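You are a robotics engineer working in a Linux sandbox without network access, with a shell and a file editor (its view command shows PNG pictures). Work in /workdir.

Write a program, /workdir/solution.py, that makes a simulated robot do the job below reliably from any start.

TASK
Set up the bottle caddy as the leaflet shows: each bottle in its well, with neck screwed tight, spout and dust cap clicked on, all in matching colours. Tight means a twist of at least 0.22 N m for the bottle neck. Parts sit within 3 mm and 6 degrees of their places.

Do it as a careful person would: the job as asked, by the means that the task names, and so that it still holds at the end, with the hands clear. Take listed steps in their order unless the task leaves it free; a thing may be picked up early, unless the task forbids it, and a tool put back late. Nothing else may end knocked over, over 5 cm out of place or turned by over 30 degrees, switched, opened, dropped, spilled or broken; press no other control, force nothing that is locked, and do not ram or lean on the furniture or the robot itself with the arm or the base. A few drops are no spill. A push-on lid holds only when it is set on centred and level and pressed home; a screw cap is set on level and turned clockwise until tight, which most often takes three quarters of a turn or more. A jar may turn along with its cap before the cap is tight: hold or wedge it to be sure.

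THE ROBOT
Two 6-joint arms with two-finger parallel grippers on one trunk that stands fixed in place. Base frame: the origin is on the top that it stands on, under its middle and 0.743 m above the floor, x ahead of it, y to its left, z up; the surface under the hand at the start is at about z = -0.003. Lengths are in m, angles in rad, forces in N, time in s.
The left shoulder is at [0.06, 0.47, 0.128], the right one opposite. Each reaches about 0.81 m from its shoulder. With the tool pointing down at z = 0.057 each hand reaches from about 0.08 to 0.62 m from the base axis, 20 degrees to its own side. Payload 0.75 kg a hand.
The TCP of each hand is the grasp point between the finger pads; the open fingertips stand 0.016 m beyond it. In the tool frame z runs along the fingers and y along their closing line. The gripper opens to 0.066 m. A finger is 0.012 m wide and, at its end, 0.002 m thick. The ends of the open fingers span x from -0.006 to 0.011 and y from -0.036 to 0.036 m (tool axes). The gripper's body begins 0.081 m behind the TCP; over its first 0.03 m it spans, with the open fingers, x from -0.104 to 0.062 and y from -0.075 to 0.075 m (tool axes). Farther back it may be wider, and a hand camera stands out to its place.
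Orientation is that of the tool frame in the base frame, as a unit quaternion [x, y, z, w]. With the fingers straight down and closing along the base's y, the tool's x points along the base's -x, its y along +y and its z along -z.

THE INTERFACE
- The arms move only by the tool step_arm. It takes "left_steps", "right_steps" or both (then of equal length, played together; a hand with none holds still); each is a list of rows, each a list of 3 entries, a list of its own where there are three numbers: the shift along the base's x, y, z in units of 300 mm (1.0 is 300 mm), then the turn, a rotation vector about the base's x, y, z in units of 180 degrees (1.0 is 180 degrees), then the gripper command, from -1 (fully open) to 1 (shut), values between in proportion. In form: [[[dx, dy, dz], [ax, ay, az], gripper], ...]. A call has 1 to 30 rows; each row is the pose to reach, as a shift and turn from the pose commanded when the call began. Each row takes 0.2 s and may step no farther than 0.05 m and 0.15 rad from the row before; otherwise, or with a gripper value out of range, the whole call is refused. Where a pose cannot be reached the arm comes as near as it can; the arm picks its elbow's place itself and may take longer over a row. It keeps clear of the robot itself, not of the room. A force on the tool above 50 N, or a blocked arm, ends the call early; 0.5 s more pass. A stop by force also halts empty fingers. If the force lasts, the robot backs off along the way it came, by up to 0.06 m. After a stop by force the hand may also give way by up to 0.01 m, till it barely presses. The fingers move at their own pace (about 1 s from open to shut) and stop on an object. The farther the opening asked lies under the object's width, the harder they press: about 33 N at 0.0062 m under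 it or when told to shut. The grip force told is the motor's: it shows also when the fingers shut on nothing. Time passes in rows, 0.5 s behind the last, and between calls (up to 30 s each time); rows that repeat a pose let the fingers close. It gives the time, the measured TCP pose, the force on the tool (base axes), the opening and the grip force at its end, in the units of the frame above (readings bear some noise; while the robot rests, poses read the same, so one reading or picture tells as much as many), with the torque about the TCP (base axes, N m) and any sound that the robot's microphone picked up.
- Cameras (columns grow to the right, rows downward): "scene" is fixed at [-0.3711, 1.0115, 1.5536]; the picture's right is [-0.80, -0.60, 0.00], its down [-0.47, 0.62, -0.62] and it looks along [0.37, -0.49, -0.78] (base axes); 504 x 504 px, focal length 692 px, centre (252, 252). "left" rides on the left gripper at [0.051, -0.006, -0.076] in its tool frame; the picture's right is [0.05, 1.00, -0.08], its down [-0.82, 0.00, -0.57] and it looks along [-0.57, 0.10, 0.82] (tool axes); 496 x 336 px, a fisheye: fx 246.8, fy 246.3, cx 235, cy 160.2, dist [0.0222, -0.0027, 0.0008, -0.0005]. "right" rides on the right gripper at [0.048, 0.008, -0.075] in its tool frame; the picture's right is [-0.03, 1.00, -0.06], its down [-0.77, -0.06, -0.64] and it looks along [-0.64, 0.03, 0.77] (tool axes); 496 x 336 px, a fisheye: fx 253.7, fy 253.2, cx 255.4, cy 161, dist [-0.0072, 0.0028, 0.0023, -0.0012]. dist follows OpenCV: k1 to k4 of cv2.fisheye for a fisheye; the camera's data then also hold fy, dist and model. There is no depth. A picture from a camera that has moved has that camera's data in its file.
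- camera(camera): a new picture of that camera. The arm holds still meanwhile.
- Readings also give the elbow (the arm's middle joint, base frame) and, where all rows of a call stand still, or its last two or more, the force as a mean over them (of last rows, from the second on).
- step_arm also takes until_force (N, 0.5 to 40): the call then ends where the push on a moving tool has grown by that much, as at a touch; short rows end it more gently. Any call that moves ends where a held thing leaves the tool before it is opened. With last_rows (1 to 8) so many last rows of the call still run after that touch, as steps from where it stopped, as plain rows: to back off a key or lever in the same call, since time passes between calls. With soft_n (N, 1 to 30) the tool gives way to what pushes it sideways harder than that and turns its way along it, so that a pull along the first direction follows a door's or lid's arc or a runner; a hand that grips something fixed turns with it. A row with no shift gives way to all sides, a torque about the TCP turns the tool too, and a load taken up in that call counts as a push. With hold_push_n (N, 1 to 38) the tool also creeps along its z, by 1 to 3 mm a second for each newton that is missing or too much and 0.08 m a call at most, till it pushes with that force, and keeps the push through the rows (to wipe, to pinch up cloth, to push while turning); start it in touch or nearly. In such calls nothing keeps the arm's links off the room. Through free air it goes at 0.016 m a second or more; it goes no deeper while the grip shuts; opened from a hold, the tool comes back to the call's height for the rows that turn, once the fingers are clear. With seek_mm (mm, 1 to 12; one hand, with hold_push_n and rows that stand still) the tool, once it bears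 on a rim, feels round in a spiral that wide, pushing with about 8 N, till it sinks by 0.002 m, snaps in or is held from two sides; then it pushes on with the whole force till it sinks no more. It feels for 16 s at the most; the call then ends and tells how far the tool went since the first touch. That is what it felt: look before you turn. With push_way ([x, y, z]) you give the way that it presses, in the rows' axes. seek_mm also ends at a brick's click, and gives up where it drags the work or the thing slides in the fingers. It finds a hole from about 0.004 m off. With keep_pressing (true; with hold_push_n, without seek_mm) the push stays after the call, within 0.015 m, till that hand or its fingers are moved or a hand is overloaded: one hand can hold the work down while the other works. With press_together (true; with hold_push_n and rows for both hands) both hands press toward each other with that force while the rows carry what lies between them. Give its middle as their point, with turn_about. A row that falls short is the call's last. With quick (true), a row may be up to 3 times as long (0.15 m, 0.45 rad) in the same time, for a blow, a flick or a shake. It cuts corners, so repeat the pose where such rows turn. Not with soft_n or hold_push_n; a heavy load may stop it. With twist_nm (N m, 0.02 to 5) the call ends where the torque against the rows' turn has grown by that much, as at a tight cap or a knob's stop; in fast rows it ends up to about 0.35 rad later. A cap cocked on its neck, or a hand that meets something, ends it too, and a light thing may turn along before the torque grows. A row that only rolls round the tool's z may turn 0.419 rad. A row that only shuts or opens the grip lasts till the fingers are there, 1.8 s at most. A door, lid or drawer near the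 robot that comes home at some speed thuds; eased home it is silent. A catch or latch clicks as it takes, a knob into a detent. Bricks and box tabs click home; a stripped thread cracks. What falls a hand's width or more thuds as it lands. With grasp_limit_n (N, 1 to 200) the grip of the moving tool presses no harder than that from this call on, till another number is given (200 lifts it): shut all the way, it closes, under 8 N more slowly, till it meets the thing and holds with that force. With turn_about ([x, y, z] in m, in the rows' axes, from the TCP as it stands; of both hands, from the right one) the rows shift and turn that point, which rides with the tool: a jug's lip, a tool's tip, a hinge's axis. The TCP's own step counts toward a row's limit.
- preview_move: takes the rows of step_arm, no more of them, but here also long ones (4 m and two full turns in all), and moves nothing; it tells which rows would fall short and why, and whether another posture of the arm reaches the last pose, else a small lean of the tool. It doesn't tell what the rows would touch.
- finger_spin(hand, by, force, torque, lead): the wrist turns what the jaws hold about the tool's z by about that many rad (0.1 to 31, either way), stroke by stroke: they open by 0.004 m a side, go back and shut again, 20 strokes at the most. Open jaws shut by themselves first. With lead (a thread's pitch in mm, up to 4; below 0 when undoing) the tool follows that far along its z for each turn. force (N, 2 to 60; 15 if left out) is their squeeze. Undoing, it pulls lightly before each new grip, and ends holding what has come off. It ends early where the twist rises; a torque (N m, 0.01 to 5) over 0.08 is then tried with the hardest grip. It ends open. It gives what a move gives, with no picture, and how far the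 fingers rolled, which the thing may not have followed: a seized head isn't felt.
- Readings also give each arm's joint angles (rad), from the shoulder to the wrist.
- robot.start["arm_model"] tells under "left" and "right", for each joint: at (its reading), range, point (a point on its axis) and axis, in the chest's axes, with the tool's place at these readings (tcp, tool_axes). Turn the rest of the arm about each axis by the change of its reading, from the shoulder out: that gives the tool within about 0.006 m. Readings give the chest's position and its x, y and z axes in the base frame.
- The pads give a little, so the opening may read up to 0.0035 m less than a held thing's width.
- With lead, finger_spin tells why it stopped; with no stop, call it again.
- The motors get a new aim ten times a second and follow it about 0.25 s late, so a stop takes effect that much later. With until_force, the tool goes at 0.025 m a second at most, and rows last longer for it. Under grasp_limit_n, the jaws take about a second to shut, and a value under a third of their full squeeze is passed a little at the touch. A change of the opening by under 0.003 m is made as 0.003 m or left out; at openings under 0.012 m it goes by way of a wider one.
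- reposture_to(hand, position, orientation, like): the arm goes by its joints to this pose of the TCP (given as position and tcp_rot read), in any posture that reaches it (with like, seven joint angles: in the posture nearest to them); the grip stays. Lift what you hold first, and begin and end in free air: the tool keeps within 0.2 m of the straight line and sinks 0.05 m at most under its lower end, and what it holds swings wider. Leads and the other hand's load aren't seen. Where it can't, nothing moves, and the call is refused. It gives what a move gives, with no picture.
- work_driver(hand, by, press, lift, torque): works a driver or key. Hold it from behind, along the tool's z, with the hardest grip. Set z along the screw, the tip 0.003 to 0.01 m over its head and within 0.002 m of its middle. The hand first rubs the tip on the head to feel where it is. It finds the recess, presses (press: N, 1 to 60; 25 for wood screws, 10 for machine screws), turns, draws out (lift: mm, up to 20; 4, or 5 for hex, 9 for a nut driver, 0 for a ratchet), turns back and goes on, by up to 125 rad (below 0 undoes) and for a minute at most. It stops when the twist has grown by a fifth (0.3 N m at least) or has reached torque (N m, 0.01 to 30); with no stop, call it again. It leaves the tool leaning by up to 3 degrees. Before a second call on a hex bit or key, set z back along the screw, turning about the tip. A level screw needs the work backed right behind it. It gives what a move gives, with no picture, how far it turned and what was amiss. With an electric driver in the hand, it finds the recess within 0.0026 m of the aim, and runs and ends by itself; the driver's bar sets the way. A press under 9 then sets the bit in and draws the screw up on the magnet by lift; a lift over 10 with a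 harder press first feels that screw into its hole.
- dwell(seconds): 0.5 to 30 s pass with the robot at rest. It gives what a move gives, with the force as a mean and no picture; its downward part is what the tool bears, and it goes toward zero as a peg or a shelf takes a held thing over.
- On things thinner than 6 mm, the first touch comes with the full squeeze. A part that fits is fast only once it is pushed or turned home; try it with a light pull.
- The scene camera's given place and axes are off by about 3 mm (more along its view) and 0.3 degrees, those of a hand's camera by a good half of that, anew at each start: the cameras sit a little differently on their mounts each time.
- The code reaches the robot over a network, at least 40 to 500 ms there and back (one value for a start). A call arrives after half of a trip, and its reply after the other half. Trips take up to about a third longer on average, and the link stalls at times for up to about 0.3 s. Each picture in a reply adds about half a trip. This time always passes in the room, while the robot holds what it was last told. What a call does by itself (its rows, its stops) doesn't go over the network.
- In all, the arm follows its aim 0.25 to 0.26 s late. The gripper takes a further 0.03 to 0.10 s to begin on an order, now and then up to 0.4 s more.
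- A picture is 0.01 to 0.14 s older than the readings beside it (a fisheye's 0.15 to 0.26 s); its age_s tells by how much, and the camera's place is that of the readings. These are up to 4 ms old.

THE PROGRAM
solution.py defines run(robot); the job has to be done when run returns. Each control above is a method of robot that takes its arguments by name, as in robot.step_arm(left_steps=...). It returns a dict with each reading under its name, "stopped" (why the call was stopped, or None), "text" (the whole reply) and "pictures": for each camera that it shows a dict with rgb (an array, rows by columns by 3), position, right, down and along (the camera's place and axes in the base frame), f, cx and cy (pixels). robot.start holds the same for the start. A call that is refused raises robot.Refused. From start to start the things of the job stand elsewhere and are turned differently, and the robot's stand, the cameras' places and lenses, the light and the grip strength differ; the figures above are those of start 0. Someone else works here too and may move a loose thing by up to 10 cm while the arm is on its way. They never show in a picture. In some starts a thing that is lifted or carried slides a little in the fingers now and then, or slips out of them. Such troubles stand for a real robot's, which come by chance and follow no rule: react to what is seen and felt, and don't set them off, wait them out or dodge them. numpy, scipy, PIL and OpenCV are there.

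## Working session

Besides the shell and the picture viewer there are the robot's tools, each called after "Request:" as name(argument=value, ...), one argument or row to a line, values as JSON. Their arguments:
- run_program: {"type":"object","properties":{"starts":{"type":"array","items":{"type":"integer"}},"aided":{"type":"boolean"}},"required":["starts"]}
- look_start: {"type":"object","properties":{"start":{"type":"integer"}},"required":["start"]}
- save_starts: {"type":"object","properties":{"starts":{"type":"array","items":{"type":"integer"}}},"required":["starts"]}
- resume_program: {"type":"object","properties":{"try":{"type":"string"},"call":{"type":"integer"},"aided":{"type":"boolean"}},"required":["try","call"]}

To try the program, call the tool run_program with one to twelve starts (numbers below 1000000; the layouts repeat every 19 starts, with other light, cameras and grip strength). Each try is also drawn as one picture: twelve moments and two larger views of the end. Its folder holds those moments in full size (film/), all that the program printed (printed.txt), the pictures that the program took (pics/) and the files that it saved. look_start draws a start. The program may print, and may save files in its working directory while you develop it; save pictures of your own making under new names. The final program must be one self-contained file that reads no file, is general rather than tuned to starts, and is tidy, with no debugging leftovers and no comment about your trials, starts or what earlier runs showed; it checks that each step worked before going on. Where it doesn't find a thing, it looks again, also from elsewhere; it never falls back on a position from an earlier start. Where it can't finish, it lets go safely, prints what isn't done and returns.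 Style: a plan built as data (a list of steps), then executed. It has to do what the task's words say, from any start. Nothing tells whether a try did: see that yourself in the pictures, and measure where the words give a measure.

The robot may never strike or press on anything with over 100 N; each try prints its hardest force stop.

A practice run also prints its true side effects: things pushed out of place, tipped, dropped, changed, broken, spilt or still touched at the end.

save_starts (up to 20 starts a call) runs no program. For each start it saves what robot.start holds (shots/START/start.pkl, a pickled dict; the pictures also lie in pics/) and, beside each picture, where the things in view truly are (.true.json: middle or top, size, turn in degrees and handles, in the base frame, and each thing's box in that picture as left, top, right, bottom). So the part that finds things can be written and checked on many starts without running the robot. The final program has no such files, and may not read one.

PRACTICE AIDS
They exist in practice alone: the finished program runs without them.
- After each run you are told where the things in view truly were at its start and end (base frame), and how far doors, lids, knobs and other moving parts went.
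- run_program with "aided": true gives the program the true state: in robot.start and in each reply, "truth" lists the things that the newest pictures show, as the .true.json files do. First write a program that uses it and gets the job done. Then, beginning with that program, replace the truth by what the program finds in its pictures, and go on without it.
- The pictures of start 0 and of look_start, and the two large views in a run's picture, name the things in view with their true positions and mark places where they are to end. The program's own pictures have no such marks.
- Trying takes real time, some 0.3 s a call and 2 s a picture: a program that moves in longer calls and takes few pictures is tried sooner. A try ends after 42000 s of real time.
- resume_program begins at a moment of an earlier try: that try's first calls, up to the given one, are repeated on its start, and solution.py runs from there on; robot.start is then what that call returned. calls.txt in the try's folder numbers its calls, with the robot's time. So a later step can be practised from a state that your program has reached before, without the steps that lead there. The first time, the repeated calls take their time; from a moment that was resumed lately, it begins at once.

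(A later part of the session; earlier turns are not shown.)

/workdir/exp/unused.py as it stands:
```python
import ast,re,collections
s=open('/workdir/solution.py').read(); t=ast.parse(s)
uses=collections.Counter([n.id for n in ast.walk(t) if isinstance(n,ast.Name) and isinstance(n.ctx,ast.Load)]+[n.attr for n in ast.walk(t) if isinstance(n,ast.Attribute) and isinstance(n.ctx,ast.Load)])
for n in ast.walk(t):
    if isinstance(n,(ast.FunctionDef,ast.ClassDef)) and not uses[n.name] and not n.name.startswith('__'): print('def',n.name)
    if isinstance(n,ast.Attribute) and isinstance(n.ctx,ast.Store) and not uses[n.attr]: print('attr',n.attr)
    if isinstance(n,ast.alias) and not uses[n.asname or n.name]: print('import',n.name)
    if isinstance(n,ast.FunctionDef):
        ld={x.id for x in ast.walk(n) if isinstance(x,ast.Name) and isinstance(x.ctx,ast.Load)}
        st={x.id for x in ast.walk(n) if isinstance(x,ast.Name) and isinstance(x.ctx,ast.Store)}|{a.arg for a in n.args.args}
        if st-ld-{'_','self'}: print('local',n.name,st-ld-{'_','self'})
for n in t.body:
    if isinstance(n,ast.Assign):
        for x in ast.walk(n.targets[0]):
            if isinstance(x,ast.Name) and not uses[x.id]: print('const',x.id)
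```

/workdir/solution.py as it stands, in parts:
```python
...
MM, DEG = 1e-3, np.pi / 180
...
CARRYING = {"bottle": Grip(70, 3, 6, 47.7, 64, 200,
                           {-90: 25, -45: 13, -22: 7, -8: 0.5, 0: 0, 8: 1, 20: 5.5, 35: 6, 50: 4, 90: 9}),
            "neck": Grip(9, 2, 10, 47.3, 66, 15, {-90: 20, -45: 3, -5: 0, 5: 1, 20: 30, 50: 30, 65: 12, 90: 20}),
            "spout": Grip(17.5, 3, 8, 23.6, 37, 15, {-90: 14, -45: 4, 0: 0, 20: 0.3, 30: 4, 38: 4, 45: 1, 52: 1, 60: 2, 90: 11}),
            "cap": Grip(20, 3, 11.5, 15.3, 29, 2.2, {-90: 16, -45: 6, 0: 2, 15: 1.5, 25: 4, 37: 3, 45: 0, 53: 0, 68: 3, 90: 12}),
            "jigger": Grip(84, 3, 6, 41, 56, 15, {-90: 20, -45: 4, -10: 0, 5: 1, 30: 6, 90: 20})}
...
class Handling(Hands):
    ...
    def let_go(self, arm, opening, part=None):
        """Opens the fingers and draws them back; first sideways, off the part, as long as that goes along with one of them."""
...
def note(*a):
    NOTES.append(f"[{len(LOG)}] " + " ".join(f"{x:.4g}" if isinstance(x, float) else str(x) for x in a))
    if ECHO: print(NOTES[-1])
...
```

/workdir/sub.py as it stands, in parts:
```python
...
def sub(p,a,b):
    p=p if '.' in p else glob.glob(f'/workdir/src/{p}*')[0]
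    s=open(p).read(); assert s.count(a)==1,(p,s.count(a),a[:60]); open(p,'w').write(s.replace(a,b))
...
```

```bash
cd /workdir && for f in runs/0{38,43,44}_*/notes.txt; do awk -v r=$f '/STEP/{c=($3=="click");k=$5; if(n>1) print substr(r,15,3),pk,s; s="";n=0; pk=k} /released/&&c{n++; s=s" | "$3" "$4" F"$5$6" "$7" "$8}' $f; done | cut -c1-170
```

```text
117 spout  | 0.3544 10.38 F[3.58.1 3.9]  | 0.6493 -4.562 F[5.2 12.3 3.3] | 0.6948 -2.454 F[-3.9-9.3 -3.4] 
117 spout  | 0.304 5.213 F[1.0.8 1.8]  | 0.4127 -2.634 F[-2.8-5.8 -2.6] 
117 cap  | 0.5194 -10.84 F[2.5 -2.5 3.7] | 0.6706 0.8491 F[-4.57.5 -4.1] 
118 spout  | 0.3759 -9.965 F[-1.40.6 2.2]  | 0.4902 -9.777 F[5. -8.8 3.6] | 0.4737 7.545 F[5.8 -8.7 1.8] | 0.6329 2.316 F[-4.86.9 -2.7] 
120 cap  | 0.6058 10.89 F[0.8 -2.2 1.7] | 0.6986 -3.639 F[6.8 -9.2 3.8]
120 cap  | 0.5654 10.41 F[-0.90.2 2.3]  | 0.6946 -2.629 F[8.9 -12.6 4.4]
121 cap  | 0.5718 13.99 F[0.4 -2.3 2.2] | 0.5508 13.63 F[-1.21.1 -0.9]  | 0.7623 -9.234 F[-5.89.1 -6.2]  | 0.7488 -4.988 F[0.3 -1. 2.6]
122 spout  | 0.5495 -11.74 F[5.86.5 5.9]  | 0.6579 5.411 F[7.7 10.2 2.7] | 0.7029 0.1145 F[-6.7-8.8 -3.5] 
123 spout  | 0.4294 12.02 F[2.2 -3. 2.7] | 0.6835 -7.468 F[8.6 -12.1 3.4] | 0.648 -3.349 F[-6.8.8 -5. ]
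123 spout  | 0.3203 11.27 F[-0.11.4 0.7]  | 0.5463 -4.968 F[6.4 12.8 3.3] | 0.6028 -2.535 F[-5.7-9.7 -3.8] 
123 spout  | 0.4313 -13.37 F[-1.21.2 5.2]  | 0.2985 -12.31 F[3.97.8 4.4] 
123 cap  | 0.6347 9.987 F[-2.23.1 -1.2]  | 0.7117 -4.385 F[-6.810.7 -5.7]  | 0.7367 -0.6373 F[7.6 -12.3 4.1]
123 cap  | 0.5543 9.742 F[0.83.5 3.1]  | 0.6678 -7.928 F[7. 13.8 4.6] | 0.7269 -3.512 F[-5.3 -11.5 -5.7]
123 cap  | 0.5359 13.02 F[2.73.9 5.4]  | 0.5965 -4.524 F[4.78.1 1.1]  | 0.6106 -1.734 F[-3.2-6.6 -3.3] 
124 cap  | 0.6157 13.47 F[2.82.6 2.1]  | 0.7238 -3.522 F[6.7 12.7 4.2]
124 cap  | 0.6651 -8.98 F[5.2 -5.4 4. | 0.7063 5.485 F[6.8 -8.9 3.2] | 0.7181 1.182 F[-5.28. -4.7] 
124 cap  | 0.4126 -12.11 F[-0.92.4 1.7]  | 0.7335 7.424 F[-4.78.5 -4.4]  | 0.7439 3.251 F[-4.56.9 -2.8] 
125 spout  | 0.524 10.1 F[5.1 -7.4 4.7] | 0.09388 5.177 F[7.1 -11.9 2.8]
125 cap  | 0.5832 -9.426 F[1. -1.3 3.4] | 0.6627 4.567 F[-5.98.3 -5.3]  | 0.6754 0.8803 F[5.5 -8.1 0.8]
125 cap  | 0.4467 -13.16 F[2.3.8 2.3]  | 0.6892 5.597 F[-5.1-9.5 -5. ] | 0.6473 0.8455 F[-1.5-3.9 -1.7] 
126 spout  | 0.3369 -12.18 F[1. -3.6 3.5] | 0.5717 4.512 F[4.9 -10. 1.9] | 0.5828 2.4 F[-4.48.4 -3. ]
126 cap  | 0.6845 -9.619 F[1.6 -2.6 2.5] | 0.7641 -8.554 F[6. -10.6 4.1] | 0.6749 10.71 F[6.3 -10.2 3.5] | 0.73 7.048 F[-5.78.2 -3.9] 
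126 cap  | 0.4747 -14.1 F[1.52.7 2.3]  | 0.589 4.618 F[-6.4 -10.6 -4.6] | 0.6637 1.185 F[-2.9-6.3 -4. ]
126 cap  | 0.514 9.944 F[3.45.8 4.4]  | 0.5421 -4.501 F[-6.4-8.7 -5. ] | 0.6598 -2.08 F[6.6 10.4 3.3]
127 spout  | 0.5104 -10.74 F[1.4 -0.9 3.5] | 0.5165 -8.479 F[6.9 -9.3 4. | 0.5227 7.847 F[5.9 -9.7 2.1] | 0.6193 6.228 F[-4.6.4 -3.5] 
127 cap  | 0.4593 10.57 F[6.9 -11.4 7. | 0.5664 8.464 F[9.3 -14.5 6.5] | 0.601 -6.364 F[8. -11.9 5.1] | 0.6384 -2.202 F[-7.111.2 -5.8] 
127 cap  | 0.6172 13.43 F[2.73.7 5.1]  | 0.6116 13.04 F[7.9.9 5.3]  | 0.5456 -9.321 F[7.18.3 2.6]  | 0.5683 -4.424 F[-4.7-7.3 -4.1] 
128 spout  | 0.489 -11.36 F[3.55.5 2.9]  | 0.6401 4.922 F[7.3 10.4 2.4] | 0.6261 1.852 F[-5.4-7.6 -4.1] 
128 cap  | 0.7066 -8.513 F[-0.90.3 -0.4]  | 0.741 5.019 F[7.2 -11.1 4.6] | 0.7492 0.4208 F[-6.78.9 -4.2] 
129 spout  | 0.5994 11.71 F[-0.1-2.1 0.2]  | 0.666 -2.659 F[6.6 -8.6 1.5]
129 cap  | 0.5578 9.565 F[-1.50.1 -0.2]  | 0.6736 -4.474 F[6.1 -8.3 3. | 0.6805 -1.452 F[-4.86.6 -3.5] 
129 cap  | 0.5944 9.239 F[0.30.6 2.3]  | 0.6238 -2.791 F[6.6 -10.1 2.2]
129 cap  | 0.534 13.25 F[1.21.5 4.8]  | 0.4822 12.51 F[4.55.4 3.1]  | 0.427 11.92 F[6.48.5 4.3]  | 0.5838 -10.95 F[2.45.3 0.2] 
129 cap  | 0.4718 -10.52 F[0.6 -1. 2.7] | 0.5962 4.952 F[6.1 11.4 2.9] | 0.5717 1.825 F[-5.6-8.3 -4.7] 
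130 cap  | 0.6063 -13.03 F[5.7 10.7 6.7] | 0.6545 4.942 F[-5.1-8. -4.5]  | 0.6382 2.462 F[3.66.3 4.1] 
130 cap  | 0.5049 -10.44 F[1.83.6 4.5]  | 0.5844 5.604 F[5.68.3 2.9]  | 0.6182 2.226 F[-3.9-7.8 -3.4] 
131 spout  | 0.5738 11.13 F[0.4 -1.2 3.6] | 0.5129 11.46 F[6.9 -11.8 4.3] | 0.4914 10.32 F[7.5 -10.9 4.2] | 0.3118 -11.82 F[6.1 -11.4 1.7]
131 cap  | 0.6735 15.65 F[0.7 -2.3 6.2] | 0.6225 -3.982 F[4.6 -5.7 2.5]
131 cap  | 0.5785 -11.16 F[-0.61.7 0.3]  | 0.5367 -11.61 F[-3.67.1 -3.6]  | 0.728 7.05 F[-5.67.4 -4.2]  | 0.6993 2.953 F[5.3 -7.5 1.6]
131 cap  | 0.5407 -11.87 F[0.6 -0.3 1. | 0.7117 3.21 F[7.5 -12.6 4.4]
131 cap  | 0.5829 9.934 F[2.12.1 1.7]  | 0.5884 -4.582 F[-5.-8.8 -4.1]  | 0.6706 -1.181 F[7.2 12.8 4.5]
132 spout  | 0.509 -13.08 F[4.3 -5.4 5.1] | 0.6463 4.344 F[6.6 -8.6 2.4] | 0.6502 1.506 F[-6.37.1 -2.8] 
132 spout  | 0.3326 -10.17 F[1.8 -2.6 -0.7] | 0.5275 4.06 F[8. -13.5 4.
132 cap  | 0.6516 -8.873 F[1.3 -1.8 4.2] | 0.6199 -8.761 F[7.2 -9.8 5.2] | 0.6605 9.632 F[6.9 -10.5 4.9] | 0.7287 5.326 F[-5.68.4 -5.1] 
133 cap  | 0.6888 12.3 F[-1.1.1 -1.1]  | 0.6108 -3.795 F[6.8 -11. 3.7]
133 cap  | 0.7418 -10.26 F[4.1 10.5 5.9] | 0.7195 -9.425 F[1.44.9 2.1]  | 0.6801 -8.763 F[-1.11.3 -2.3]  | 0.6778 14.49 F[-1.8-2.8 -5. ]
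133 cap  | 0.5494 -11.54 F[1.5 -1.2 5. | 0.671 3.844 F[-5.75.3 -3.3] 
134 spout  | 0.5561 -11.26 F[0.8 -2.1 -0.4] | 0.7234 2.345 F[-5.97. -3.8] 
134 cap  | 0.484 13.16 F[-0.8-0.3 4.9]  | 0.5037 11.34 F[5.3 -9.9 5.7] | 0.6499 -5.513 F[5.6 -6.9 2.7] | 0.6777 -2.852 F[-5.67.5 -3.8] 
134 cap  | 0.5052 10.08 F[4.7 -7.9 6.7] | 0.5831 9.207 F[7. -11.5 6.7] | 0.5586 -12.25 F[7. -10.9 3.5] | 0.6116 -6.945 F[-6.9.5 -4.7] 
134 cap  | 0.69 9.141 F[1.33.2 4.6]  | 0.5859 7.758 F[4.99.3 4.1]  | 0.7079 -8.597 F[5.89.3 2.2]  | 0.7365 -4.688 F[-4.5-9.2 -4.2] 
135 spout  | 0.5279 10.52 F[1.3 -2.5 2.6] | 0.2815 9.629 F[-1.4-0.3 -3.3] 
135 cap  | 0.5664 -11.93 F[0.3 -0.6 6.1] | 0.5658 -11.57 F[6.3 -7.4 4.3] | 0.6743 8.736 F[6.4 -7. 2.7] | 0.6804 4.236 F[-5.25.2 -4.2] 
135 cap  | 0.6694 -13.73 F[-0.62.1 0.4]  | 0.6733 -13.45 F[6.1 -10.2 5.7] | 0.5558 9.862 F[6.9 -11.1 3.6] | 0.5717 5.612 F[-6.28.4 -5.3] 
135 cap  | 0.5638 13.02 F[5.6 -11.8 6.3] | 0.7029 -3.611 F[-4.89.4 -6.1] 
136 cap  | 0.6743 -9.576 F[-0.20.1 1.4]  | 0.7049 3.784 F[6.7 -13.4 4.5]
136 cap  | 0.4864 -13.6 F[1.85.4 7. ] | 0.503 -12.78 F[2.47.6 3.9]  | 0.5952 -12.29 F[3.28. 3.5]  | 0.5505 12.14 F[4.36.5 2.1] 
137 spout  | 0.4092 10.99 F[5.8 -10.3 5.7] | 0.7187 -2.391 F[7.3 -12.5 2.9]
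137 cap  | 0.6112 -11.56 F[-0.2-0.3 4. ] | 0.7257 5.296 F[6. -9. 3.] | 0.7359 2.963 F[-3.67.6 -3.7] 
137 cap  | 0.5192 -12.59 F[-1.1.4 -0.1]  | 0.6584 4.799 F[6.8 -11.5 4.2] | 0.6957 0.8008 F[-2.43.8 -1.6] 
138 spout  | 0.5056 9.56 F[5.4 -7.1 5.7] | 0.1422 -9.585 F[5.9 -10.1 2.1]
138 spout  | 0.5546 -10.04 F[5.87.6 4.2]  | 0.6606 6.725 F[7.8 11.2 2.2] | 0.7653 2.25 F[-6.4-9. -4.4] 
138 cap  | 0.5247 -9.305 F[1.7 -1.9 2.9] | 0.6455 2.511 F[7. -7.1 2.4]
139 cap  | 0.6615 11.76 F[-2.82. 1.4]  | 0.6866 11.29 F[5.7 -10.2 6.3] | 0.5068 6.43 F[6.9 -8.6 4.2] | 0.4775 -16 F[5.7 -5.9 0.6]
139 cap  | 0.4824 -11.57 F[-2.13.2 0.2]  | 0.7371 6.564 F[8. -12.4 3.9] | 0.73 0.5806 F[-6.10.2 -4.8] 
139 cap  | 0.4716 12.51 F[0.4 -1.7 1.4] | 0.5981 -5.381 F[-5.6-9.2 -4.4]  | 0.6551 0.6108 F[-0.6-1.7 0.5] 
140 cap  | 0.6898 -11.55 F[2.3 -1.9 4.7] | 0.658 -11.08 F[6.2 -6.5 4.5] | 0.6873 8.619 F[6.6 -7. 3.2] | 0.7116 6.234 F[-4.85.6 -3.1] 
140 cap  | 0.5916 -12.99 F[0.2 -2.5 1.7] | 0.7562 4.449 F[7.4 -10.4 5. | 0.7187 1.515 F[-5.8.7 -5.3] 
141 cap  | 0.578 -10.39 F[0. -0.5 2.2] | 0.7513 7.003 F[7.3 -11. 3.6] | 0.7535 1.697 F[-7.610.3 -5.1] 
142 spout  | 0.531 11.53 F[4.37.9 2.9]  | 0.5974 -6.45 F[5.7 12.2 1.7] | 0.5632 -2.379 F[-4.5 -10.3 -3.
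142 spout  | 0.5211 -13.53 F[-1.5-0.7 3.4]  | 0.4527 -13.01 F[3.99.2 3.9]  | 0.4516 7.606 F[6.38.7 1.6]  | 0.5626 3.715 F[-3.9-7.2 -3.7] 
142 cap  | 0.5195 -11.57 F[6.7 -10.6 5.4] | 0.7412 3.499 F[7.1 -12.9 4.6]
142 cap  | 0.4914 -13.11 F[1.43.2 5.1]  | 0.3236 -9.953 F[0.62.4 1.6]  | 0.5187 10.07 F[-0.5-0.1 -4.4]  | 0.5309 4.626 F[0.4 0.6 -1.6]
143 spout  | 0.5101 12.02 F[1.8 -4.6 5.3] | 0.5198 11.77 F[0.3 -1.2 0.4] | 0.6942 -9.872 F[4.7 -4.5 0.4] | 0.7712 -5.715 F[2. -2. -1.5]
143 spout  | 0.3562 8.969 F[1.93.3 3.1]  | 0.6558 -5.941 F[-5.8-9.1 -4.1]  | 0.7129 -1.818 F[7.6 12.2 4.
143 cap  | 0.7104 11.22 F[1.8 -2.3 4.5] | 0.5543 8.914 F[4.5 -5.7 1.9] | 0.5622 -9.12 F[6.6 -6.8 1.8] | 0.6717 -5.66 F[-5.35.6 -3.5] 
143 cap  | 0.3494 13.79 F[2.43.1 1. ] | 0.676 -5.542 F[7. 12.1 4.3] | 0.5782 -2.697 F[-3.1-4. -1.2] 
144 spout  | 0.568 -13.31 F[2.44.9 1.9]  | 0.7673 3.127 F[6.9 11.8 2.
144 cap  | 0.5662 -11.68 F[1.33.1 1.5]  | 0.63 8.65 F[-5.-8.5 -3.7]  | 0.6981 2.807 F[5.8.7 4.7] 
144 cap  | 0.4906 -15.1 F[-1.6-2.5 0.6]  | 0.5178 -12.45 F[6.39.2 4.8]  | 0.5736 -8.381 F[5.69.5 3.9]  | 0.4557 14.13 F[6.18.1 2.5] 
145 cap  | 0.7625 -10.53 F[4.1 -6. 4.1] | 0.7977 -10.25 F[6.7 -10.1 4.7] | 0.6635 10.91 F[6.6 -10.6 3.6] | 0.7318 6.518 F[-5.8. -3.8] 
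145 cap  | 0.4805 12.81 F[1.31.5 2. ] | 0.7255 -3.975 F[-5.6 -12.6 -5.
146 spout  | 0.511 -12.4 F[-0.1-0.5 0.9]  | 0.5222 1.115 F[6.39.2 3. ]
146 cap  | 0.583 14.12 F[5.2 -5.9 6.7] | 0.6422 -7.233 F[7.5 -8.7 4.1] | 0.6951 -0.1636 F[-6.37.4 -4.4] 
146 cap  | 0.503 -11.55 F[6.1 -8.4 5. | 0.6222 3.379 F[-8.411.1 -5.7] 
146 cap  | 0.5376 -12.87 F[2.32.9 4.7]  | 0.5272 -12.94 F[6.99.7 4.9]  | 0.5716 -12.01 F[6.88.9 5. ] | 0.5525 12.65 F[6.8.9 2.9] 
147 cap  | 0.6359 9.651 F[3.4 -4.6 5.1] | 0.6668 -8.693 F[6.2 -8.2 2.5] | 0.7078 -2.51 F[-5.25.3 -4. ]
148 cap  | 0.5934 14.1 F[0.1 -0.3 5.1] | 0.7083 -5.838 F[6.2 -8.2 3.4] | 0.7141 -0.2278 F[-5.57. -3.9] 
148 cap  | 0.5345 10.32 F[-0.7-0.8 0.4]  | 0.5556 -3.389 F[-5.9 -11.2 -4.6]
148 cap  | 0.5686 -9.219 F[2.94. 5.3]  | 0.6083 4.776 F[6.2 11.3 3.5] | 0.5082 1.261 F[-4.9-8.3 -4.6] 
```

```bash
cd /workdir && ls && grep -n "def click" -A70 src/80_job.py
```

```text
build.py
det.sh
dev_tail.py
dv.py
exp
fc.sh
lib0.py
nt.sh
pics
pre.sh
py
runs
sh.sh
shots
solution.py
src
start0
sub.py
v
95:    def click(self, part):
96-        """Presses the part down till it is heard to snap home."""
97-        choice = Approach(self.room, self.arms, part, FASTENING[part.kind]).pressing()
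98-        self.close_in(part, choice)
99-        choice.arm.grip(0.0, grasp_limit_n=FASTENING[part.kind].squeeze)
100-        choice.arm.push_till_snap()
101-        self.let_go(choice.arm, CARRYING[part.kind].opening * MM, part)
102-        note("    clicked", truly(self, part))
103-        if not self.link.snapped:
104-            raise Setback(f"the {part} did not click")
105-
106-    def perform(self, action, part):
107-        self.link.workpiece = part
108-        if self.link.snapped:
109-            return self.free_hands()
110-        if part in self.room.lost:
111-            self.survey()
112-        if part in self.room.lost:
113-            raise Setback(f"the {part} is nowhere to be seen")
114-        getattr(self, action)(part)
115-
116-    def free_hands(self):
117-        """Sets down what a hand holds, and opens it."""
118-        for arm in self.arms:
119-            if arm.load in self.link.clicked:
120-                arm.load = None
121-            if arm.has_slipped:  # the fingers may still be closing
122-                with suppress(Setback):
123-                    arm.grip(0.0)
124-            for _ in range(3):
125-                if arm.holds_on:
126-                    with suppress(Setback):
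127-                        self.put_down(Transfer(self.room, self.arms, arm.load).setting_down(arm))
128-            if not arm.holds_on and arm.opening == 0:
129-                with suppress(Setback):
130-                    self.let_go(arm, min(FULL_OPENING, arm.width + 0.014))
131-
132-    def recover(self, part, thorough):
133-        """After a setback: frees the hands, and sees where the caddy and the part are and whether that is on its seat."""
134-        self.busy.shunned = self.busy.shunned[-3:] + [self.busy.pose]
135-        self.room.setbacks[part] += 1
136-        at_caddy = self.room.over_caddy(self.busy.pose[:3, 3])
137-        self.free_hands()
138-        if self.link.snapped:
139-            part.pose = self.room.seat(part)
140-            return self.room.count_fitted(part, True)
141-        if self.carrier:
142-            raise Setback(f"the {self.carrier.load} could not be set down")
143-        self.room.count_fitted(part, False)
144-        if thorough:
145-            self.survey()
146-        elif at_caddy:
147-            self.room.follow_caddy(self.look_round(self.room.seat(part)[:3, 3], []))
148-        views = self.locate(part)
149-        if part not in self.room.lost and self.room.near_seat(part):
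150-            self.check_seat(part, views, SEATS[part.kind].loose * MM)
151-
152-    def withdraw(self):
153-        self.free_hands()
154-        self.travel(self.busy, stance(self.busy, *HOME))
```

```bash
cd /workdir && grep -n "def let_go" -A60 src/*.py | cut -d- -f2- | head -120; cat sub.py; cat build.py
```

```text
src/70_handling.py:92:    def let_go(self, arm, opening, part=None):
93-        """Opens the fingers and draws them back; first sideways, off the part, as long as that goes along with one of them."""
94-        if arm.load:
95-            arm.load.pose, arm.load = arm.pose @ arm.hold, None
96-        drags = shift(np.outer([0, -0.5, 0.5], arm.pose[:3, 1] * (opening - arm.width)))
97-        arm.grip(opening)
98-        tool, others = arm.tool(arm.meant), self.room.others(part)
99-        for _ in range(4 if part else 0):
100-            view = self.look(arm)
101-            part, score = best_of(fit(part.at(guess), [view], others, RELEASED, (7, 4, 2, 1), tool[:3, :3])
102-                                  for guess in drags @ part.pose)
103-            aside = carry(inverse(arm.pose), part.centre)[1]
104-            note("    released", score, aside / MM, arm.read("force"))
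105-            if score < FOUND or abs(aside) < 4.2 * MM or arm.support > BRUSH:
106-                break
107-            tool = shift(Z * MM) @ tool @ shift(Y * np.clip(0.75 * aside, -5 * MM, 5 * MM))
108-            arm.line(tool, 0.2, free=False)
109-        arm.line(tool @ shift(-Z * 0.04))
110-
111-    def put_down(self, choice):
112-        arm, part = choice.arm, choice.arm.load
113-        place = choice.place @ choice.tool @ arm.hold
114-        self.come_over(arm, shift(Z * 0.03) @ place @ inverse(arm.hold))
115-        self.reach(arm, shift(Z * 0.03) @ place @ inverse(arm.hold))
116-        self.check_hold(arm)
117-        check_lean(choice)
118-        arm.line(shift(Z * 0.014) @ place @ inverse(arm.hold))
119-        arm.lower(shift(-Z * 0.003) @ place @ inverse(arm.hold))
120-        self.let_go(arm, choice.opening, part)
121-        part.pose = self.refit(part, [self.look(arm)], self.room.others(part), LYING, (6, 3, 1))
122-
123-    def fetch(self, part):
124-        """Gets the part into a hand that can take it to its seat. Returns how."""
125-        for _ in range(4):
126-            transfer = Transfer(self.room, self.arms, part)
127-            if all(arm.load is not part for arm in self.arms):
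128-                self.take(part, transfer.taking())
129-            choice = (transfer.setting_down if self.carrier.has_slipped else transfer.leaving)(self.carrier)
130-            if np.allclose(choice.place, self.room.seat(part)):
131-                return choice
132-            self.put_down(choice)
133-        raise Setback(f"no hand got the {part} in a fitting grip")
134-
135-    def has_caught(self, arm, base, others):
136-        """Lifts the part a little. If the bottle comes along, as when the thread has caught, both are lowered again."""
137-        tool, (base, _) = arm.pose, fit(base, [self.look(arm)], others, IN_CADDY, (6, 3, 1))
138-        arm.line(shift(Z * 0.009) @ tool, 0.2, free=False)
139-        view = self.look(arm)
140-        guesses = [base, base.at(view.tool @ inverse(tool) @ base.pose)]
141-        found, _ = best_of(fit(guess, [view], others, IN_CADDY, (6, 3, 1)) for guess in guesses)
142-        note("    caught?", _, ((found.centre - base.centre) / MM).round(1), ((view.tool - tool)[:3, 3] / MM).round(1), snap(found, view, others), truly(self, arm.load))
143-        caught = (found.centre - base.centre)[2] > (view.tool - tool)[2, 3] / 2
144-        if caught:
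145-            arm.lower(tool)
146-        return caught
147-
148-    def enter(self, choice, place, aside):
149-        """Lines the held part up over what takes it, and lowers it. Returns whether it is seen to go in."""
150-        arm, part = choice.arm, choice.arm.load
151-        base, others = self.room.base(part)
152-        offset, depth, loose = inverse(base.pose) @ place, SEATS[part.kind].depth * MM * part.size, SEATS[part.kind].loose * MM
import glob
def sub(p,a,b):
    p=p if '.' in p else glob.glob(f'/workdir/src/{p}*')[0]
    s=open(p).read(); assert s.count(a)==1,(p,s.count(a),a[:60]); open(p,'w').write(s.replace(a,b))
def cut(p,a,z,b):
    "replace from a up to (not including) z"
    p=p if '.' in p else glob.glob(f'/workdir/src/{p}*')[0]
    s=open(p).read(); assert s.count(a)==1,(p,s.count(a),a[:60]); i=s.index(a); j=s.index(z,i+1) if z else len(s); open(p,'w').write(s[:i]+b+s[j:])
"""build.py [experiment.py] -> development solution.py ; build.py final -> clean solution.py"""
import sys, glob, re
def source(): return "\n\n".join(open(f).read() for f in sorted(glob.glob('/workdir/src/*.py')))
def dev(exp=None): 
    s=source()
    if 'def run(' not in s: s+="\ndef run(robot): pass\n"
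    return s+("\n\n"+open(exp).read() if exp else "")+open('/workdir/dev_tail.py').read()
if __name__=='__main__':
    if sys.argv[1:]==['final']: s="".join(l for l in source().splitlines(True) if not re.match(r'\s*note\(',l))
    else: s=dev(*sys.argv[1:])
    compile(s,'solution.py','exec'); open('/workdir/solution.py','w').write(s); print(len(s.splitlines()),'lines')
```

```bash
cd /workdir && cp -r src /tmp/src_pre045 && PYTHONPATH=. python3 -c "
from sub import *
sub('80','self.let_go(choice.arm, CARRYING[part.kind].opening * MM, part)\n        note(\"    clicked\"','self.let_go(choice.arm, CARRYING[part.kind].opening * MM)\n        note(\"    clicked\"')
" && python3 build.py final && python3 exp/unused.py; awk 'length>130' solution.py | wc -l; grep -n -i "note(\|truly\|truth\|debug\|open(\|start [0-9]\|trial\|pickle\|imwrite" solution.py
```

```text
2076 lines
local glide {'aim'}
def insert
def tighten
def click
0
```

```bash
cd /workdir && sed -n 1,330p solution.py
```

```text
"""Sets up the bottle caddy: bottles, necks, spouts, dust caps and the jigger, in the leaflet's order.

The hand cameras first survey the table. Those pictures calibrate the arms and give a model of the
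furniture and the parts. Each step of PLAN is then planned in that model, guided by close-up
pictures, and checked before the next one begins.
"""
import itertools
from collections import Counter, namedtuple
from contextlib import suppress
from functools import cached_property

import cv2
import numpy as np
from numpy.linalg import inv as inverse
from scipy.ndimage import gaussian_filter, maximum_filter
from scipy.optimize import linear_sum_assignment
from scipy.sparse import coo_matrix
from scipy.sparse.csgraph import connected_components, dijkstra
from scipy.spatial import ConvexHull
from scipy.spatial.transform import Rotation

MM, DEG = 1e-3, np.pi / 180
X, Y, Z = np.eye(3)
COLOURS = ("green", "orange", "red", "yellow")


class Setback(Exception):
    """A step did not work out; it may be tried again."""


class Surprise(Setback):
    """Something lies otherwise than the step was planned for, and it is known how."""


MISHAPS = (Setback, ValueError, IndexError, cv2.error)  # the latter arise where pictures show too little to compute with


# ---------------------------------------------------------------- geometry
# A pose is a 4 x 4 matrix; most functions also take stacks of them.

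def length(v):
    return np.linalg.norm(v, axis=-1)


def unit(v):
    v = np.asarray(v, float)
    return v / (length(v)[..., None] + 1e-12)


def dot(a, b):
    return np.sum(a * b, axis=-1)


def heading(angle):
    return np.stack([np.cos(angle), np.sin(angle), np.zeros(np.shape(angle))], -1)


def pose(rotation, position):
    shape = np.broadcast_shapes(np.shape(rotation)[:-2], np.shape(position)[:-1])
    out = np.zeros(shape + (4, 4))
    out[..., :3, :3], out[..., :3, 3], out[..., 3, 3] = rotation, position, 1
    return out


def shift(vector):
    return pose(np.eye(3), np.asarray(vector, float))


def turn(axis, angle=1.0):
    vector = np.asarray(axis, float) * np.asarray(angle, float)[..., None]
    matrix = Rotation.from_rotvec(vector.reshape(-1, 3)).as_matrix()
    return pose(matrix.reshape(vector.shape + (3,)), np.zeros(3))


def frame(z, y, position):
    """The pose whose z axis is z and whose y axis is as near to y as can be."""
    z, y = np.broadcast_arrays(unit(z), y)
    x = unit(np.cross(y, z))
    return pose(np.stack([x, np.cross(z, x), z], -1), position)


def carry(a, points):
    """Points given in the frame a, in the frame that a is given in."""
    return points @ np.swapaxes(a[..., :3, :3], -1, -2) + (a[..., None, :3, 3] if np.ndim(points) > 1 else a[..., :3, 3])


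def nudged(a, step):
    """The pose a, shifted and turned along its own axes by a 6-vector."""
    return a @ shift(step[..., :3]) @ turn(step[..., 3:])


def gap(a, b):
    """Shift and rotation vector, in base axes, that lead from pose b to pose a."""
    spin = a[..., :3, :3] @ np.swapaxes(b[..., :3, :3], -1, -2)
    return a[..., :3, 3] - b[..., :3, 3], Rotation.from_matrix(spin).as_rotvec()


def between(a, b, count):
    """Poses along the straight way from a to b, both included."""
    move, spin = gap(b, a)
    share = np.linspace(0, 1, count)
    return pose(turn(spin, share)[:, :3, :3] @ a[:3, :3], a[:3, 3] + share[:, None] * move)


def solve(residuals, start, spread, scales, noise):
    """Robust Gauss-Newton. Each unknown has a prior of 0 +- spread; residuals gives one row a measurement."""
    x = np.array(start, float)
    for scale in scales:
        miss = residuals(x)
        weight = 1 / (1 + dot(miss, miss) / scale ** 2)[:, None] / noise
        slope = np.stack([((residuals(x + d) - miss) * weight).ravel() / 1e-6 for d in np.eye(len(x)) * 1e-6], 1)
        normal = slope.T @ slope + np.diag(1 / np.square(spread))
        x -= np.linalg.solve(normal, slope.T @ (miss * weight).ravel() + x / np.square(spread))
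    return x


# ---------------------------------------------------------------- shapes
# A shape is a set of convex pieces, in mm at the nominal size. A piece runs between two level sections;
# a section is a rounded rectangle: x, y, z of its middle, the straight half sides a, b and the radius r.

COMPASS = heading(np.arange(24) * 15 * DEG)
FINE_COMPASS, MID_COMPASS = heading((np.arange(73) + [[0], [0.5]]) * 5 * DEG)


def section(z, r=0, a=0, b=0, x=0, y=0):
    return [x, y, z, a, b, r]


def lathe(*profile, x=0):
    """The pieces of a round thing, from pairs of height and radius."""
    return [[section(*low, x=x), section(*high, x=x)] for low, high in zip(profile, profile[1:]) if high[0] > low[0]]


def block(a, b, low, high, r=0, x=0, y=0):
    return [[section(z, r, a - r, b - r, x, y) for z in (low, high)]]


def breadth(sections, ways):
    """How far each section stands out along each level direction."""
    return sections[..., :2] @ ways[:, :2].T + sections[..., 3:5] @ np.abs(ways[:, :2]).T + sections[..., 5:]


def rim(sections, ways):
    """The point of each section that stands out farthest along its direction."""
    return sections[..., :3] + sections[..., 3:] * np.sign(ways) + sections[..., 5:] * ways


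def spaced(corners, step):
    """Evenly spaced points along a line through the corners, each with the line's direction."""
    run = np.append(0, np.cumsum(length(np.diff(corners, axis=0))))
    count = max(1, round(run[-1] / step))
    marks = (np.arange(count)[:, None] + [0.5, 0.4, 0.6]) * run[-1] / count
    points = np.stack([np.interp(marks, run, column) for column in np.transpose(corners)], -1)
    return np.hstack([points[:, 0], unit(points[:, 2] - points[:, 1])])


def entry(planes, eye, rays, grown=0.0):
    """How far each ray runs till it enters each convex piece; infinite where it misses."""
    height, rate = planes[..., :3] @ eye + planes[..., 3] - grown, planes[..., :3] @ rays.T + 1e-12
    reach = -height[..., None] / rate
    near, far = np.where(rate < 0, reach, 0).max(1), np.where(rate > 0, reach, np.inf).min(1)
    return np.where(near < far, near, np.inf)


class Shape:
    """Coloured and plain pieces, and the creases that show besides their outlines."""

    def __init__(self, coloured=(), plain=(), creases=(), step=3.0):
        self.pieces, self.step = np.array([*coloured, *plain], float) * MM, step * MM
        self.folds = np.reshape(creases, (-1, 6)) * MM
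        self.coloured = np.arange(len(self.pieces)) < len(coloured)
        low, high = self.pieces[:, 0], self.pieces[:, 1]
        flare = (breadth(high, COMPASS) - breadth(low, COMPASS)) / (high - low)[:, 2:3]
        walls = np.dstack([COMPASS - flare[..., None] * Z, flare * low[:, 2:3] - breadth(low, COMPASS)])
        ends = [[[0, 0, -1, bottom], [0, 0, 1, -top]] for bottom, top in self.pieces[:, :, 2]]
        self.planes = np.hstack([walls / length(walls[..., :3])[..., None], ends])
        sections = np.unique(self.pieces.reshape(-1, 6), axis=0)
        rings = [spaced(rim(ring, MID_COMPASS), self.step) for ring in [*sections, *self.folds]]
        self.rings, self.creases = np.vstack(rings), sum(len(ring) for ring in rings[len(sections):])
        self.slant = 1 / np.hypot(1, np.abs(flare).max(1))
        self.points = np.vstack([rim(ring, MID_COMPASS[4::9]) for ring in sections])
        self.height, self.radius = sections[:, 2].max(), breadth(sections, COMPASS).max()

    def distance(self, points):
        low, high, z = self.pieces[:, 0], self.pieces[:, 1], points[:, 2:]
        level = low + (high - low) * np.clip((z - low[:, 2]) / (high - low)[:, 2], 0, 1)[..., None]
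        out = np.abs(points[:, None, :2] - level[..., :2]) - level[..., 3:5]
        aside = (length(out.clip(0)) + out.max(-1).clip(None, 0) - level[..., 5]) * self.slant
        over = np.maximum(low[:, 2] - z, z - high[:, 2])
        return (np.hypot(aside.clip(0), over.clip(0)) + np.maximum(aside, over).clip(None, 0)).min(1)

    def edges(self, eye):
        """Points and directions on all lines that may be edges as seen from the eye; the creases come last."""
        low, high = self.pieces[:, 0], self.pieces[:, 1]
        level = low + (high - low) * (eye[2] - low[:, 2:3]) / (high - low)[:, 2:3]
        piece, k = np.nonzero(np.diff(breadth(level, FINE_COMPASS) > FINE_COMPASS @ eye))
        return np.vstack([spaced(ends, self.step) for ends in rim(self.pieces[piece], MID_COMPASS[k, None])] + [self.rings])


WELLS, RING, WELL_FLOOR, WELL_RIM = -150 + 78 * np.arange(4), 155.6, 18.2, 42.3  # along the caddy, and heights
BEHIND_LABEL = 1  # the labels on their fronts make the wells lie this far behind the middle of their outlines
PEGS = (-79.5, -26.5, 26.5, 79.5)
LABELS = [piece for side in (-23.85, 23.85)
          for piece in block(0.1, 21.15, 9, 79.7, x=side) + block(21.15, 0.1, 9, 79.7, y=side)]
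SHAPES = {
    "bottle": Shape(LABELS, block(23.85, 23.85, 0, 86.8) + [[section(86.8, 0, 23.85, 23.85), section(93, 0, 19.5, 19.5)]]
                    + lathe((93, 18.9), (106.4, 18.9)), [section(106.4, 17.65)], 4),
    "neck": Shape(lathe((0, 23.6), (16.2, 23.65), (16.2, 22.75), (23, 18.5), (30, 13.3), (36, 11.8), (46.5, 11.2)), [],
                  [section(46.5, 8.35), section(16.2, 22.95)]),
    "spout": Shape(lathe((0, 7.1), (1, 7.95), (11.6, 7.95), (11.6, 11.8), (22.2, 11.8), (24, 8)),
                   lathe((24, 4.95), (38, 4.8), (53.6, 3.15)), [section(22.2, 11.8), section(53.6, 2.3)], 2),
    "cap": Shape(lathe((0, 8.3), (30.5, 7.45), (33.8, 6.25)), [], [section(33.8, 6.25), section(0, 8.3), section(0, 5.7)], 2),
    "jigger": Shape(lathe((0, 17.9), (34, 7.4), (86, 20.8)), [], [section(86, 20.4)]),
    "caddy": Shape([], block(195, 44.5, 2.2, 16.2, 9) + [[section(16.2, 9, 186, 35.5), section(WELL_FLOOR, 7.5, 186, 35.5)]]
                   + [block(33, 33, WELL_FLOOR, WELL_RIM, x=x)[0] for x in WELLS] + lathe((WELL_FLOOR, 22.6), (29, 22.6), x=RING),
                   [section(WELL_RIM, 0, 33, 33, x) for x in WELLS] + [section(29, r, x=RING) for r in (19.1, 22.6)], 6),
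    **{kind: Shape([], block(104, 24.6, 0, 13.5, 6) + [lathe((13.5, r), (top, r), x=x)[0] for x in PEGS],
                   [section(top, 0.7 * r, x=x) for x in PEGS] + [section(13.5, 6, 98, 18.6)], 7)
       for kind, r, top in (("peg rack", 2.6, 28), ("socket rack", 12.3, 21))},
}

# In mm: how high each part's foot ends over the caddy's floor, how deep it then sits in or on what takes it, how
# much higher it rests till it is fastened, and how far above that and off centre it may be let go. Then how often one
# grip can set it on without its working loose.
Seat = namedtuple("Seat", "height depth loose short play tries")
SEATS = {"bottle": Seat(0, 24.3, 0, 9, 6, 10), "neck": Seat(95, 11.4, 5, 4.5, 3, 4), "spout": Seat(129.2, 12, 1.4, 5, 6, 5),
         "cap": Seat(153, 29.8, 1.4, 9, 8.5, 1), "jigger": Seat(0, 11, 0, 9, 6, 10)}


def stacked(*kinds):
    """These parts, fitted together, as one shape."""
    pieces = np.vstack([SHAPES[kind].pieces / MM + section(SEATS[kind].height) for kind in kinds])
    coloured = np.concatenate([SHAPES[kind].coloured for kind in kinds])
    return Shape(pieces[coloured], pieces[~coloured], SHAPES[kinds[-1]].folds / MM + section(SEATS[kinds[-1]].height))


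def squashed(shape, share):
    """A round, coloured shape, pressed oval along y by this share of its width."""
    oval = np.diag([1, 1, 1, 1, 1, 1 - share]) + 0.85 * share * np.outer(np.eye(6)[5], np.eye(6)[3])
    return Shape(shape.pieces / MM @ oval, [], shape.folds / MM @ oval, 2)


BASES = {"neck": SHAPES["bottle"], "spout": stacked("bottle", "neck"), "cap": stacked("bottle", "neck", "spout")}


class Thing:
    """A shape at a pose. A part has its foot at the origin and its axis along z."""

    def __init__(self, kind, colour, place, size=1.0, shape=None):
        self.kind, self.colour, self.pose, self.size, self.shape = kind, colour, place, size, shape or SHAPES[kind]

    def __str__(self):
        return f"{self.colour} {self.kind}"

    def at(self, place):
        return Thing(self.kind, self.colour, place, self.size, self.shape)

    def local(self, points):
        return carry(inverse(self.pose), points) / self.size

    def world(self, points):
        return carry(self.pose, points * self.size)

    @property
    def is_round(self):
        return self.kind in ("neck", "spout", "cap", "jigger")

    @property
    def height(self):
        return self.shape.height * self.size

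    @property
    def axis(self):
        return self.pose[:3, 2]

    @property
    def centre(self):
        return self.pose[:3, 3] + self.axis * self.height / 2

    @property
    def reach(self):
        return np.hypot(self.shape.radius * self.size, self.height / 2)

    @property
    def bottom(self):
        return self.world(self.shape.rings[:, :3])[:, 2].min()

    def spheres(self):
        """Spheres (x, y, z, radius) that roughly fill a part."""
        radius = min(self.shape.radius, self.shape.height / 2)
        heights = np.linspace(0.7 * radius, self.shape.height - radius, 4)
        return np.column_stack([self.world(np.outer(heights, Z)), np.full(4, radius * self.size)])

    def entry(self, eye, rays, grown=0.0):
        return entry(self.shape.planes, self.local(eye), rays @ self.pose[:3, :3], grown) * self.size

    def lies_under(self, point):
        return self.entry(point, -Z[None]).min() < np.inf


def clearances(points, radii, things, far=0.04):
    """The least gap between each set of spheres and each thing; big spheres keep a margin of their own."""
    count, radii = points.shape[-2], np.broadcast_to(1.15 * radii, points.shape[:-1]).ravel()
    flat, gaps = points.reshape(-1, 3), np.full((len(things), len(radii) // count), far)
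    least, most = np.ascontiguousarray([flat.T - radii - far, flat.T + radii + far])
    for thing, own in zip(things, gaps):
        corners = thing.world(thing.shape.points)
        near = np.flatnonzero(least[2] < corners[:, 2].max())
        for k in (1, 0):
            near = near[(least[k, near] < corners[:, k].max()) & (most[k, near] > corners[:, k].min())]
        if len(near):
            np.minimum.at(own, near // count, thing.shape.distance(thing.local(flat[near])) * thing.size - radii[near])
    return gaps.T.reshape(points.shape[:-2] + (len(things),))


def clearance(points, radii, things, far=0.04):
    return clearances(points, radii, things, far).min(-1)


# ---------------------------------------------------------------- arms

UPPER_ARM, FOREARM, HAND = np.array([0.05955, 0.0, 0.3]), 0.3, 0.19974
FULL_OPENING = 0.066
BRUSH, TOUCH = 7.0, 11.0  # N: upward forces that the joints' friction seldom and never explains
LEVEL_FIRST = np.array([1, 1, 0.45])  # how much a miss along x, y and z counts
JOINT_PLAY = np.array([2.7, 10.8, 6.0, 2.0, 2.4, 3.3]) * 1e-3  # how far friction lets a joint trail its aim
JOINT_DROOP = np.array([0.0, 2.6, 2.1, 17.0, 13.0, 0.0]) * 1e-3  # rad for each N m of the arm's own weight
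JOINT_LOW = np.array([-2.6, -1.7, 0.38, -2.95, 0.2, -2.98])
JOINT_HIGH = np.array([2.6, 1.19, 3.0, 2.95, 2.16, 2.98])
```

```bash
cd /workdir && cp solution.py /tmp/final_045.py && cp -r src /tmp/src_045 && md5sum solution.py && tail -90 solution.py
```

```text
8178050716cc4093267eaac6f2ac293d  solution.py
        getattr(self, action)(part)

    def free_hands(self):
        """Sets down what a hand holds, and opens it."""
        for arm in self.arms:
            if arm.load in self.link.clicked:
                arm.load = None
            if arm.has_slipped:  # the fingers may still be closing
                with suppress(Setback):
                    arm.grip(0.0)
            for _ in range(3):
                if arm.holds_on:
                    with suppress(Setback):
                        self.put_down(Transfer(self.room, self.arms, arm.load).setting_down(arm))
            if not arm.holds_on and arm.opening == 0:
                with suppress(Setback):
                    self.let_go(arm, min(FULL_OPENING, arm.width + 0.014))

    def recover(self, part, thorough):
        """After a setback: frees the hands, and sees where the caddy and the part are and whether that is on its seat."""
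        self.busy.shunned = self.busy.shunned[-3:] + [self.busy.pose]
        self.room.setbacks[part] += 1
        at_caddy = self.room.over_caddy(self.busy.pose[:3, 3])
        self.free_hands()
        if self.link.snapped:
            part.pose = self.room.seat(part)
            return self.room.count_fitted(part, True)
        if self.carrier:
            raise Setback(f"the {self.carrier.load} could not be set down")
        self.room.count_fitted(part, False)
        if thorough:
            self.survey()
        elif at_caddy:
            self.room.follow_caddy(self.look_round(self.room.seat(part)[:3, 3], []))
        views = self.locate(part)
        if part not in self.room.lost and self.room.near_seat(part):
            self.check_seat(part, views, SEATS[part.kind].loose * MM)

    def withdraw(self):
        self.free_hands()
        self.travel(self.busy, stance(self.busy, *HOME))


# ---------------------------------------------------------------- the plan

Step = namedtuple("Step", "stage action kind colour")
LEAFLET = {"bottle": ["insert"], "neck": ["insert", "tighten"], "spout": ["insert", "click"],
           "cap": ["insert", "click"], "jigger": ["insert"]}
PLAN = [Step(0, "clear", kind, colour) for kind, colour in PARTS if kind != "bottle"] + [
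    Step(stage, action, kind, colour) for stage, (wanted, actions) in enumerate(LEAFLET.items(), 1)
    for kind, colour in PARTS if kind == wanted for action in actions]
ATTEMPTS = 8


def execute(job, plan):
    """Works through the plan and returns the steps not done. After a setback a part waits till its stage's end."""
    todo, undone, setbacks = list(plan), [], Counter()
    while todo:
        step = todo[0]
        part = job.room.parts[step.kind, step.colour]
        try:
            job.perform(step.action, part)
            todo.remove(step)
        except MISHAPS as setback:
            print(f"{step.action} {part}: {setback}")
            setbacks[step.stage, part] += 1
            count = setbacks[step.stage, part]
            if isinstance(setback, Surprise) and count < ATTEMPTS:
                continue
            with suppress(*MISHAPS):
                job.recover(part, thorough=count % 3 == 2)
            own = [s for s in plan if s._replace(action=step.action) == step]
            todo = [s for s in todo if s not in own]
            if count < (ATTEMPTS if step.stage else 2):
                todo = sorted(todo + own, key=lambda s: s.stage)
            elif step.stage:
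                undone += own[own.index(step):] + [s for s in todo if s.colour == step.colour]
                todo = [s for s in todo if s not in undone]
    return undone


def run(robot):
    job, undone = Job(robot), [step for step in PLAN if step.stage]
    try:
        job.survey()
        undone = execute(job, PLAN)
        job.withdraw()
    except MISHAPS as setback:
        print(setback)
    print("Not done: " + ", ".join(f"{s.action} {s.colour} {s.kind}" for s in undone) if undone else "The caddy is set up.")
```

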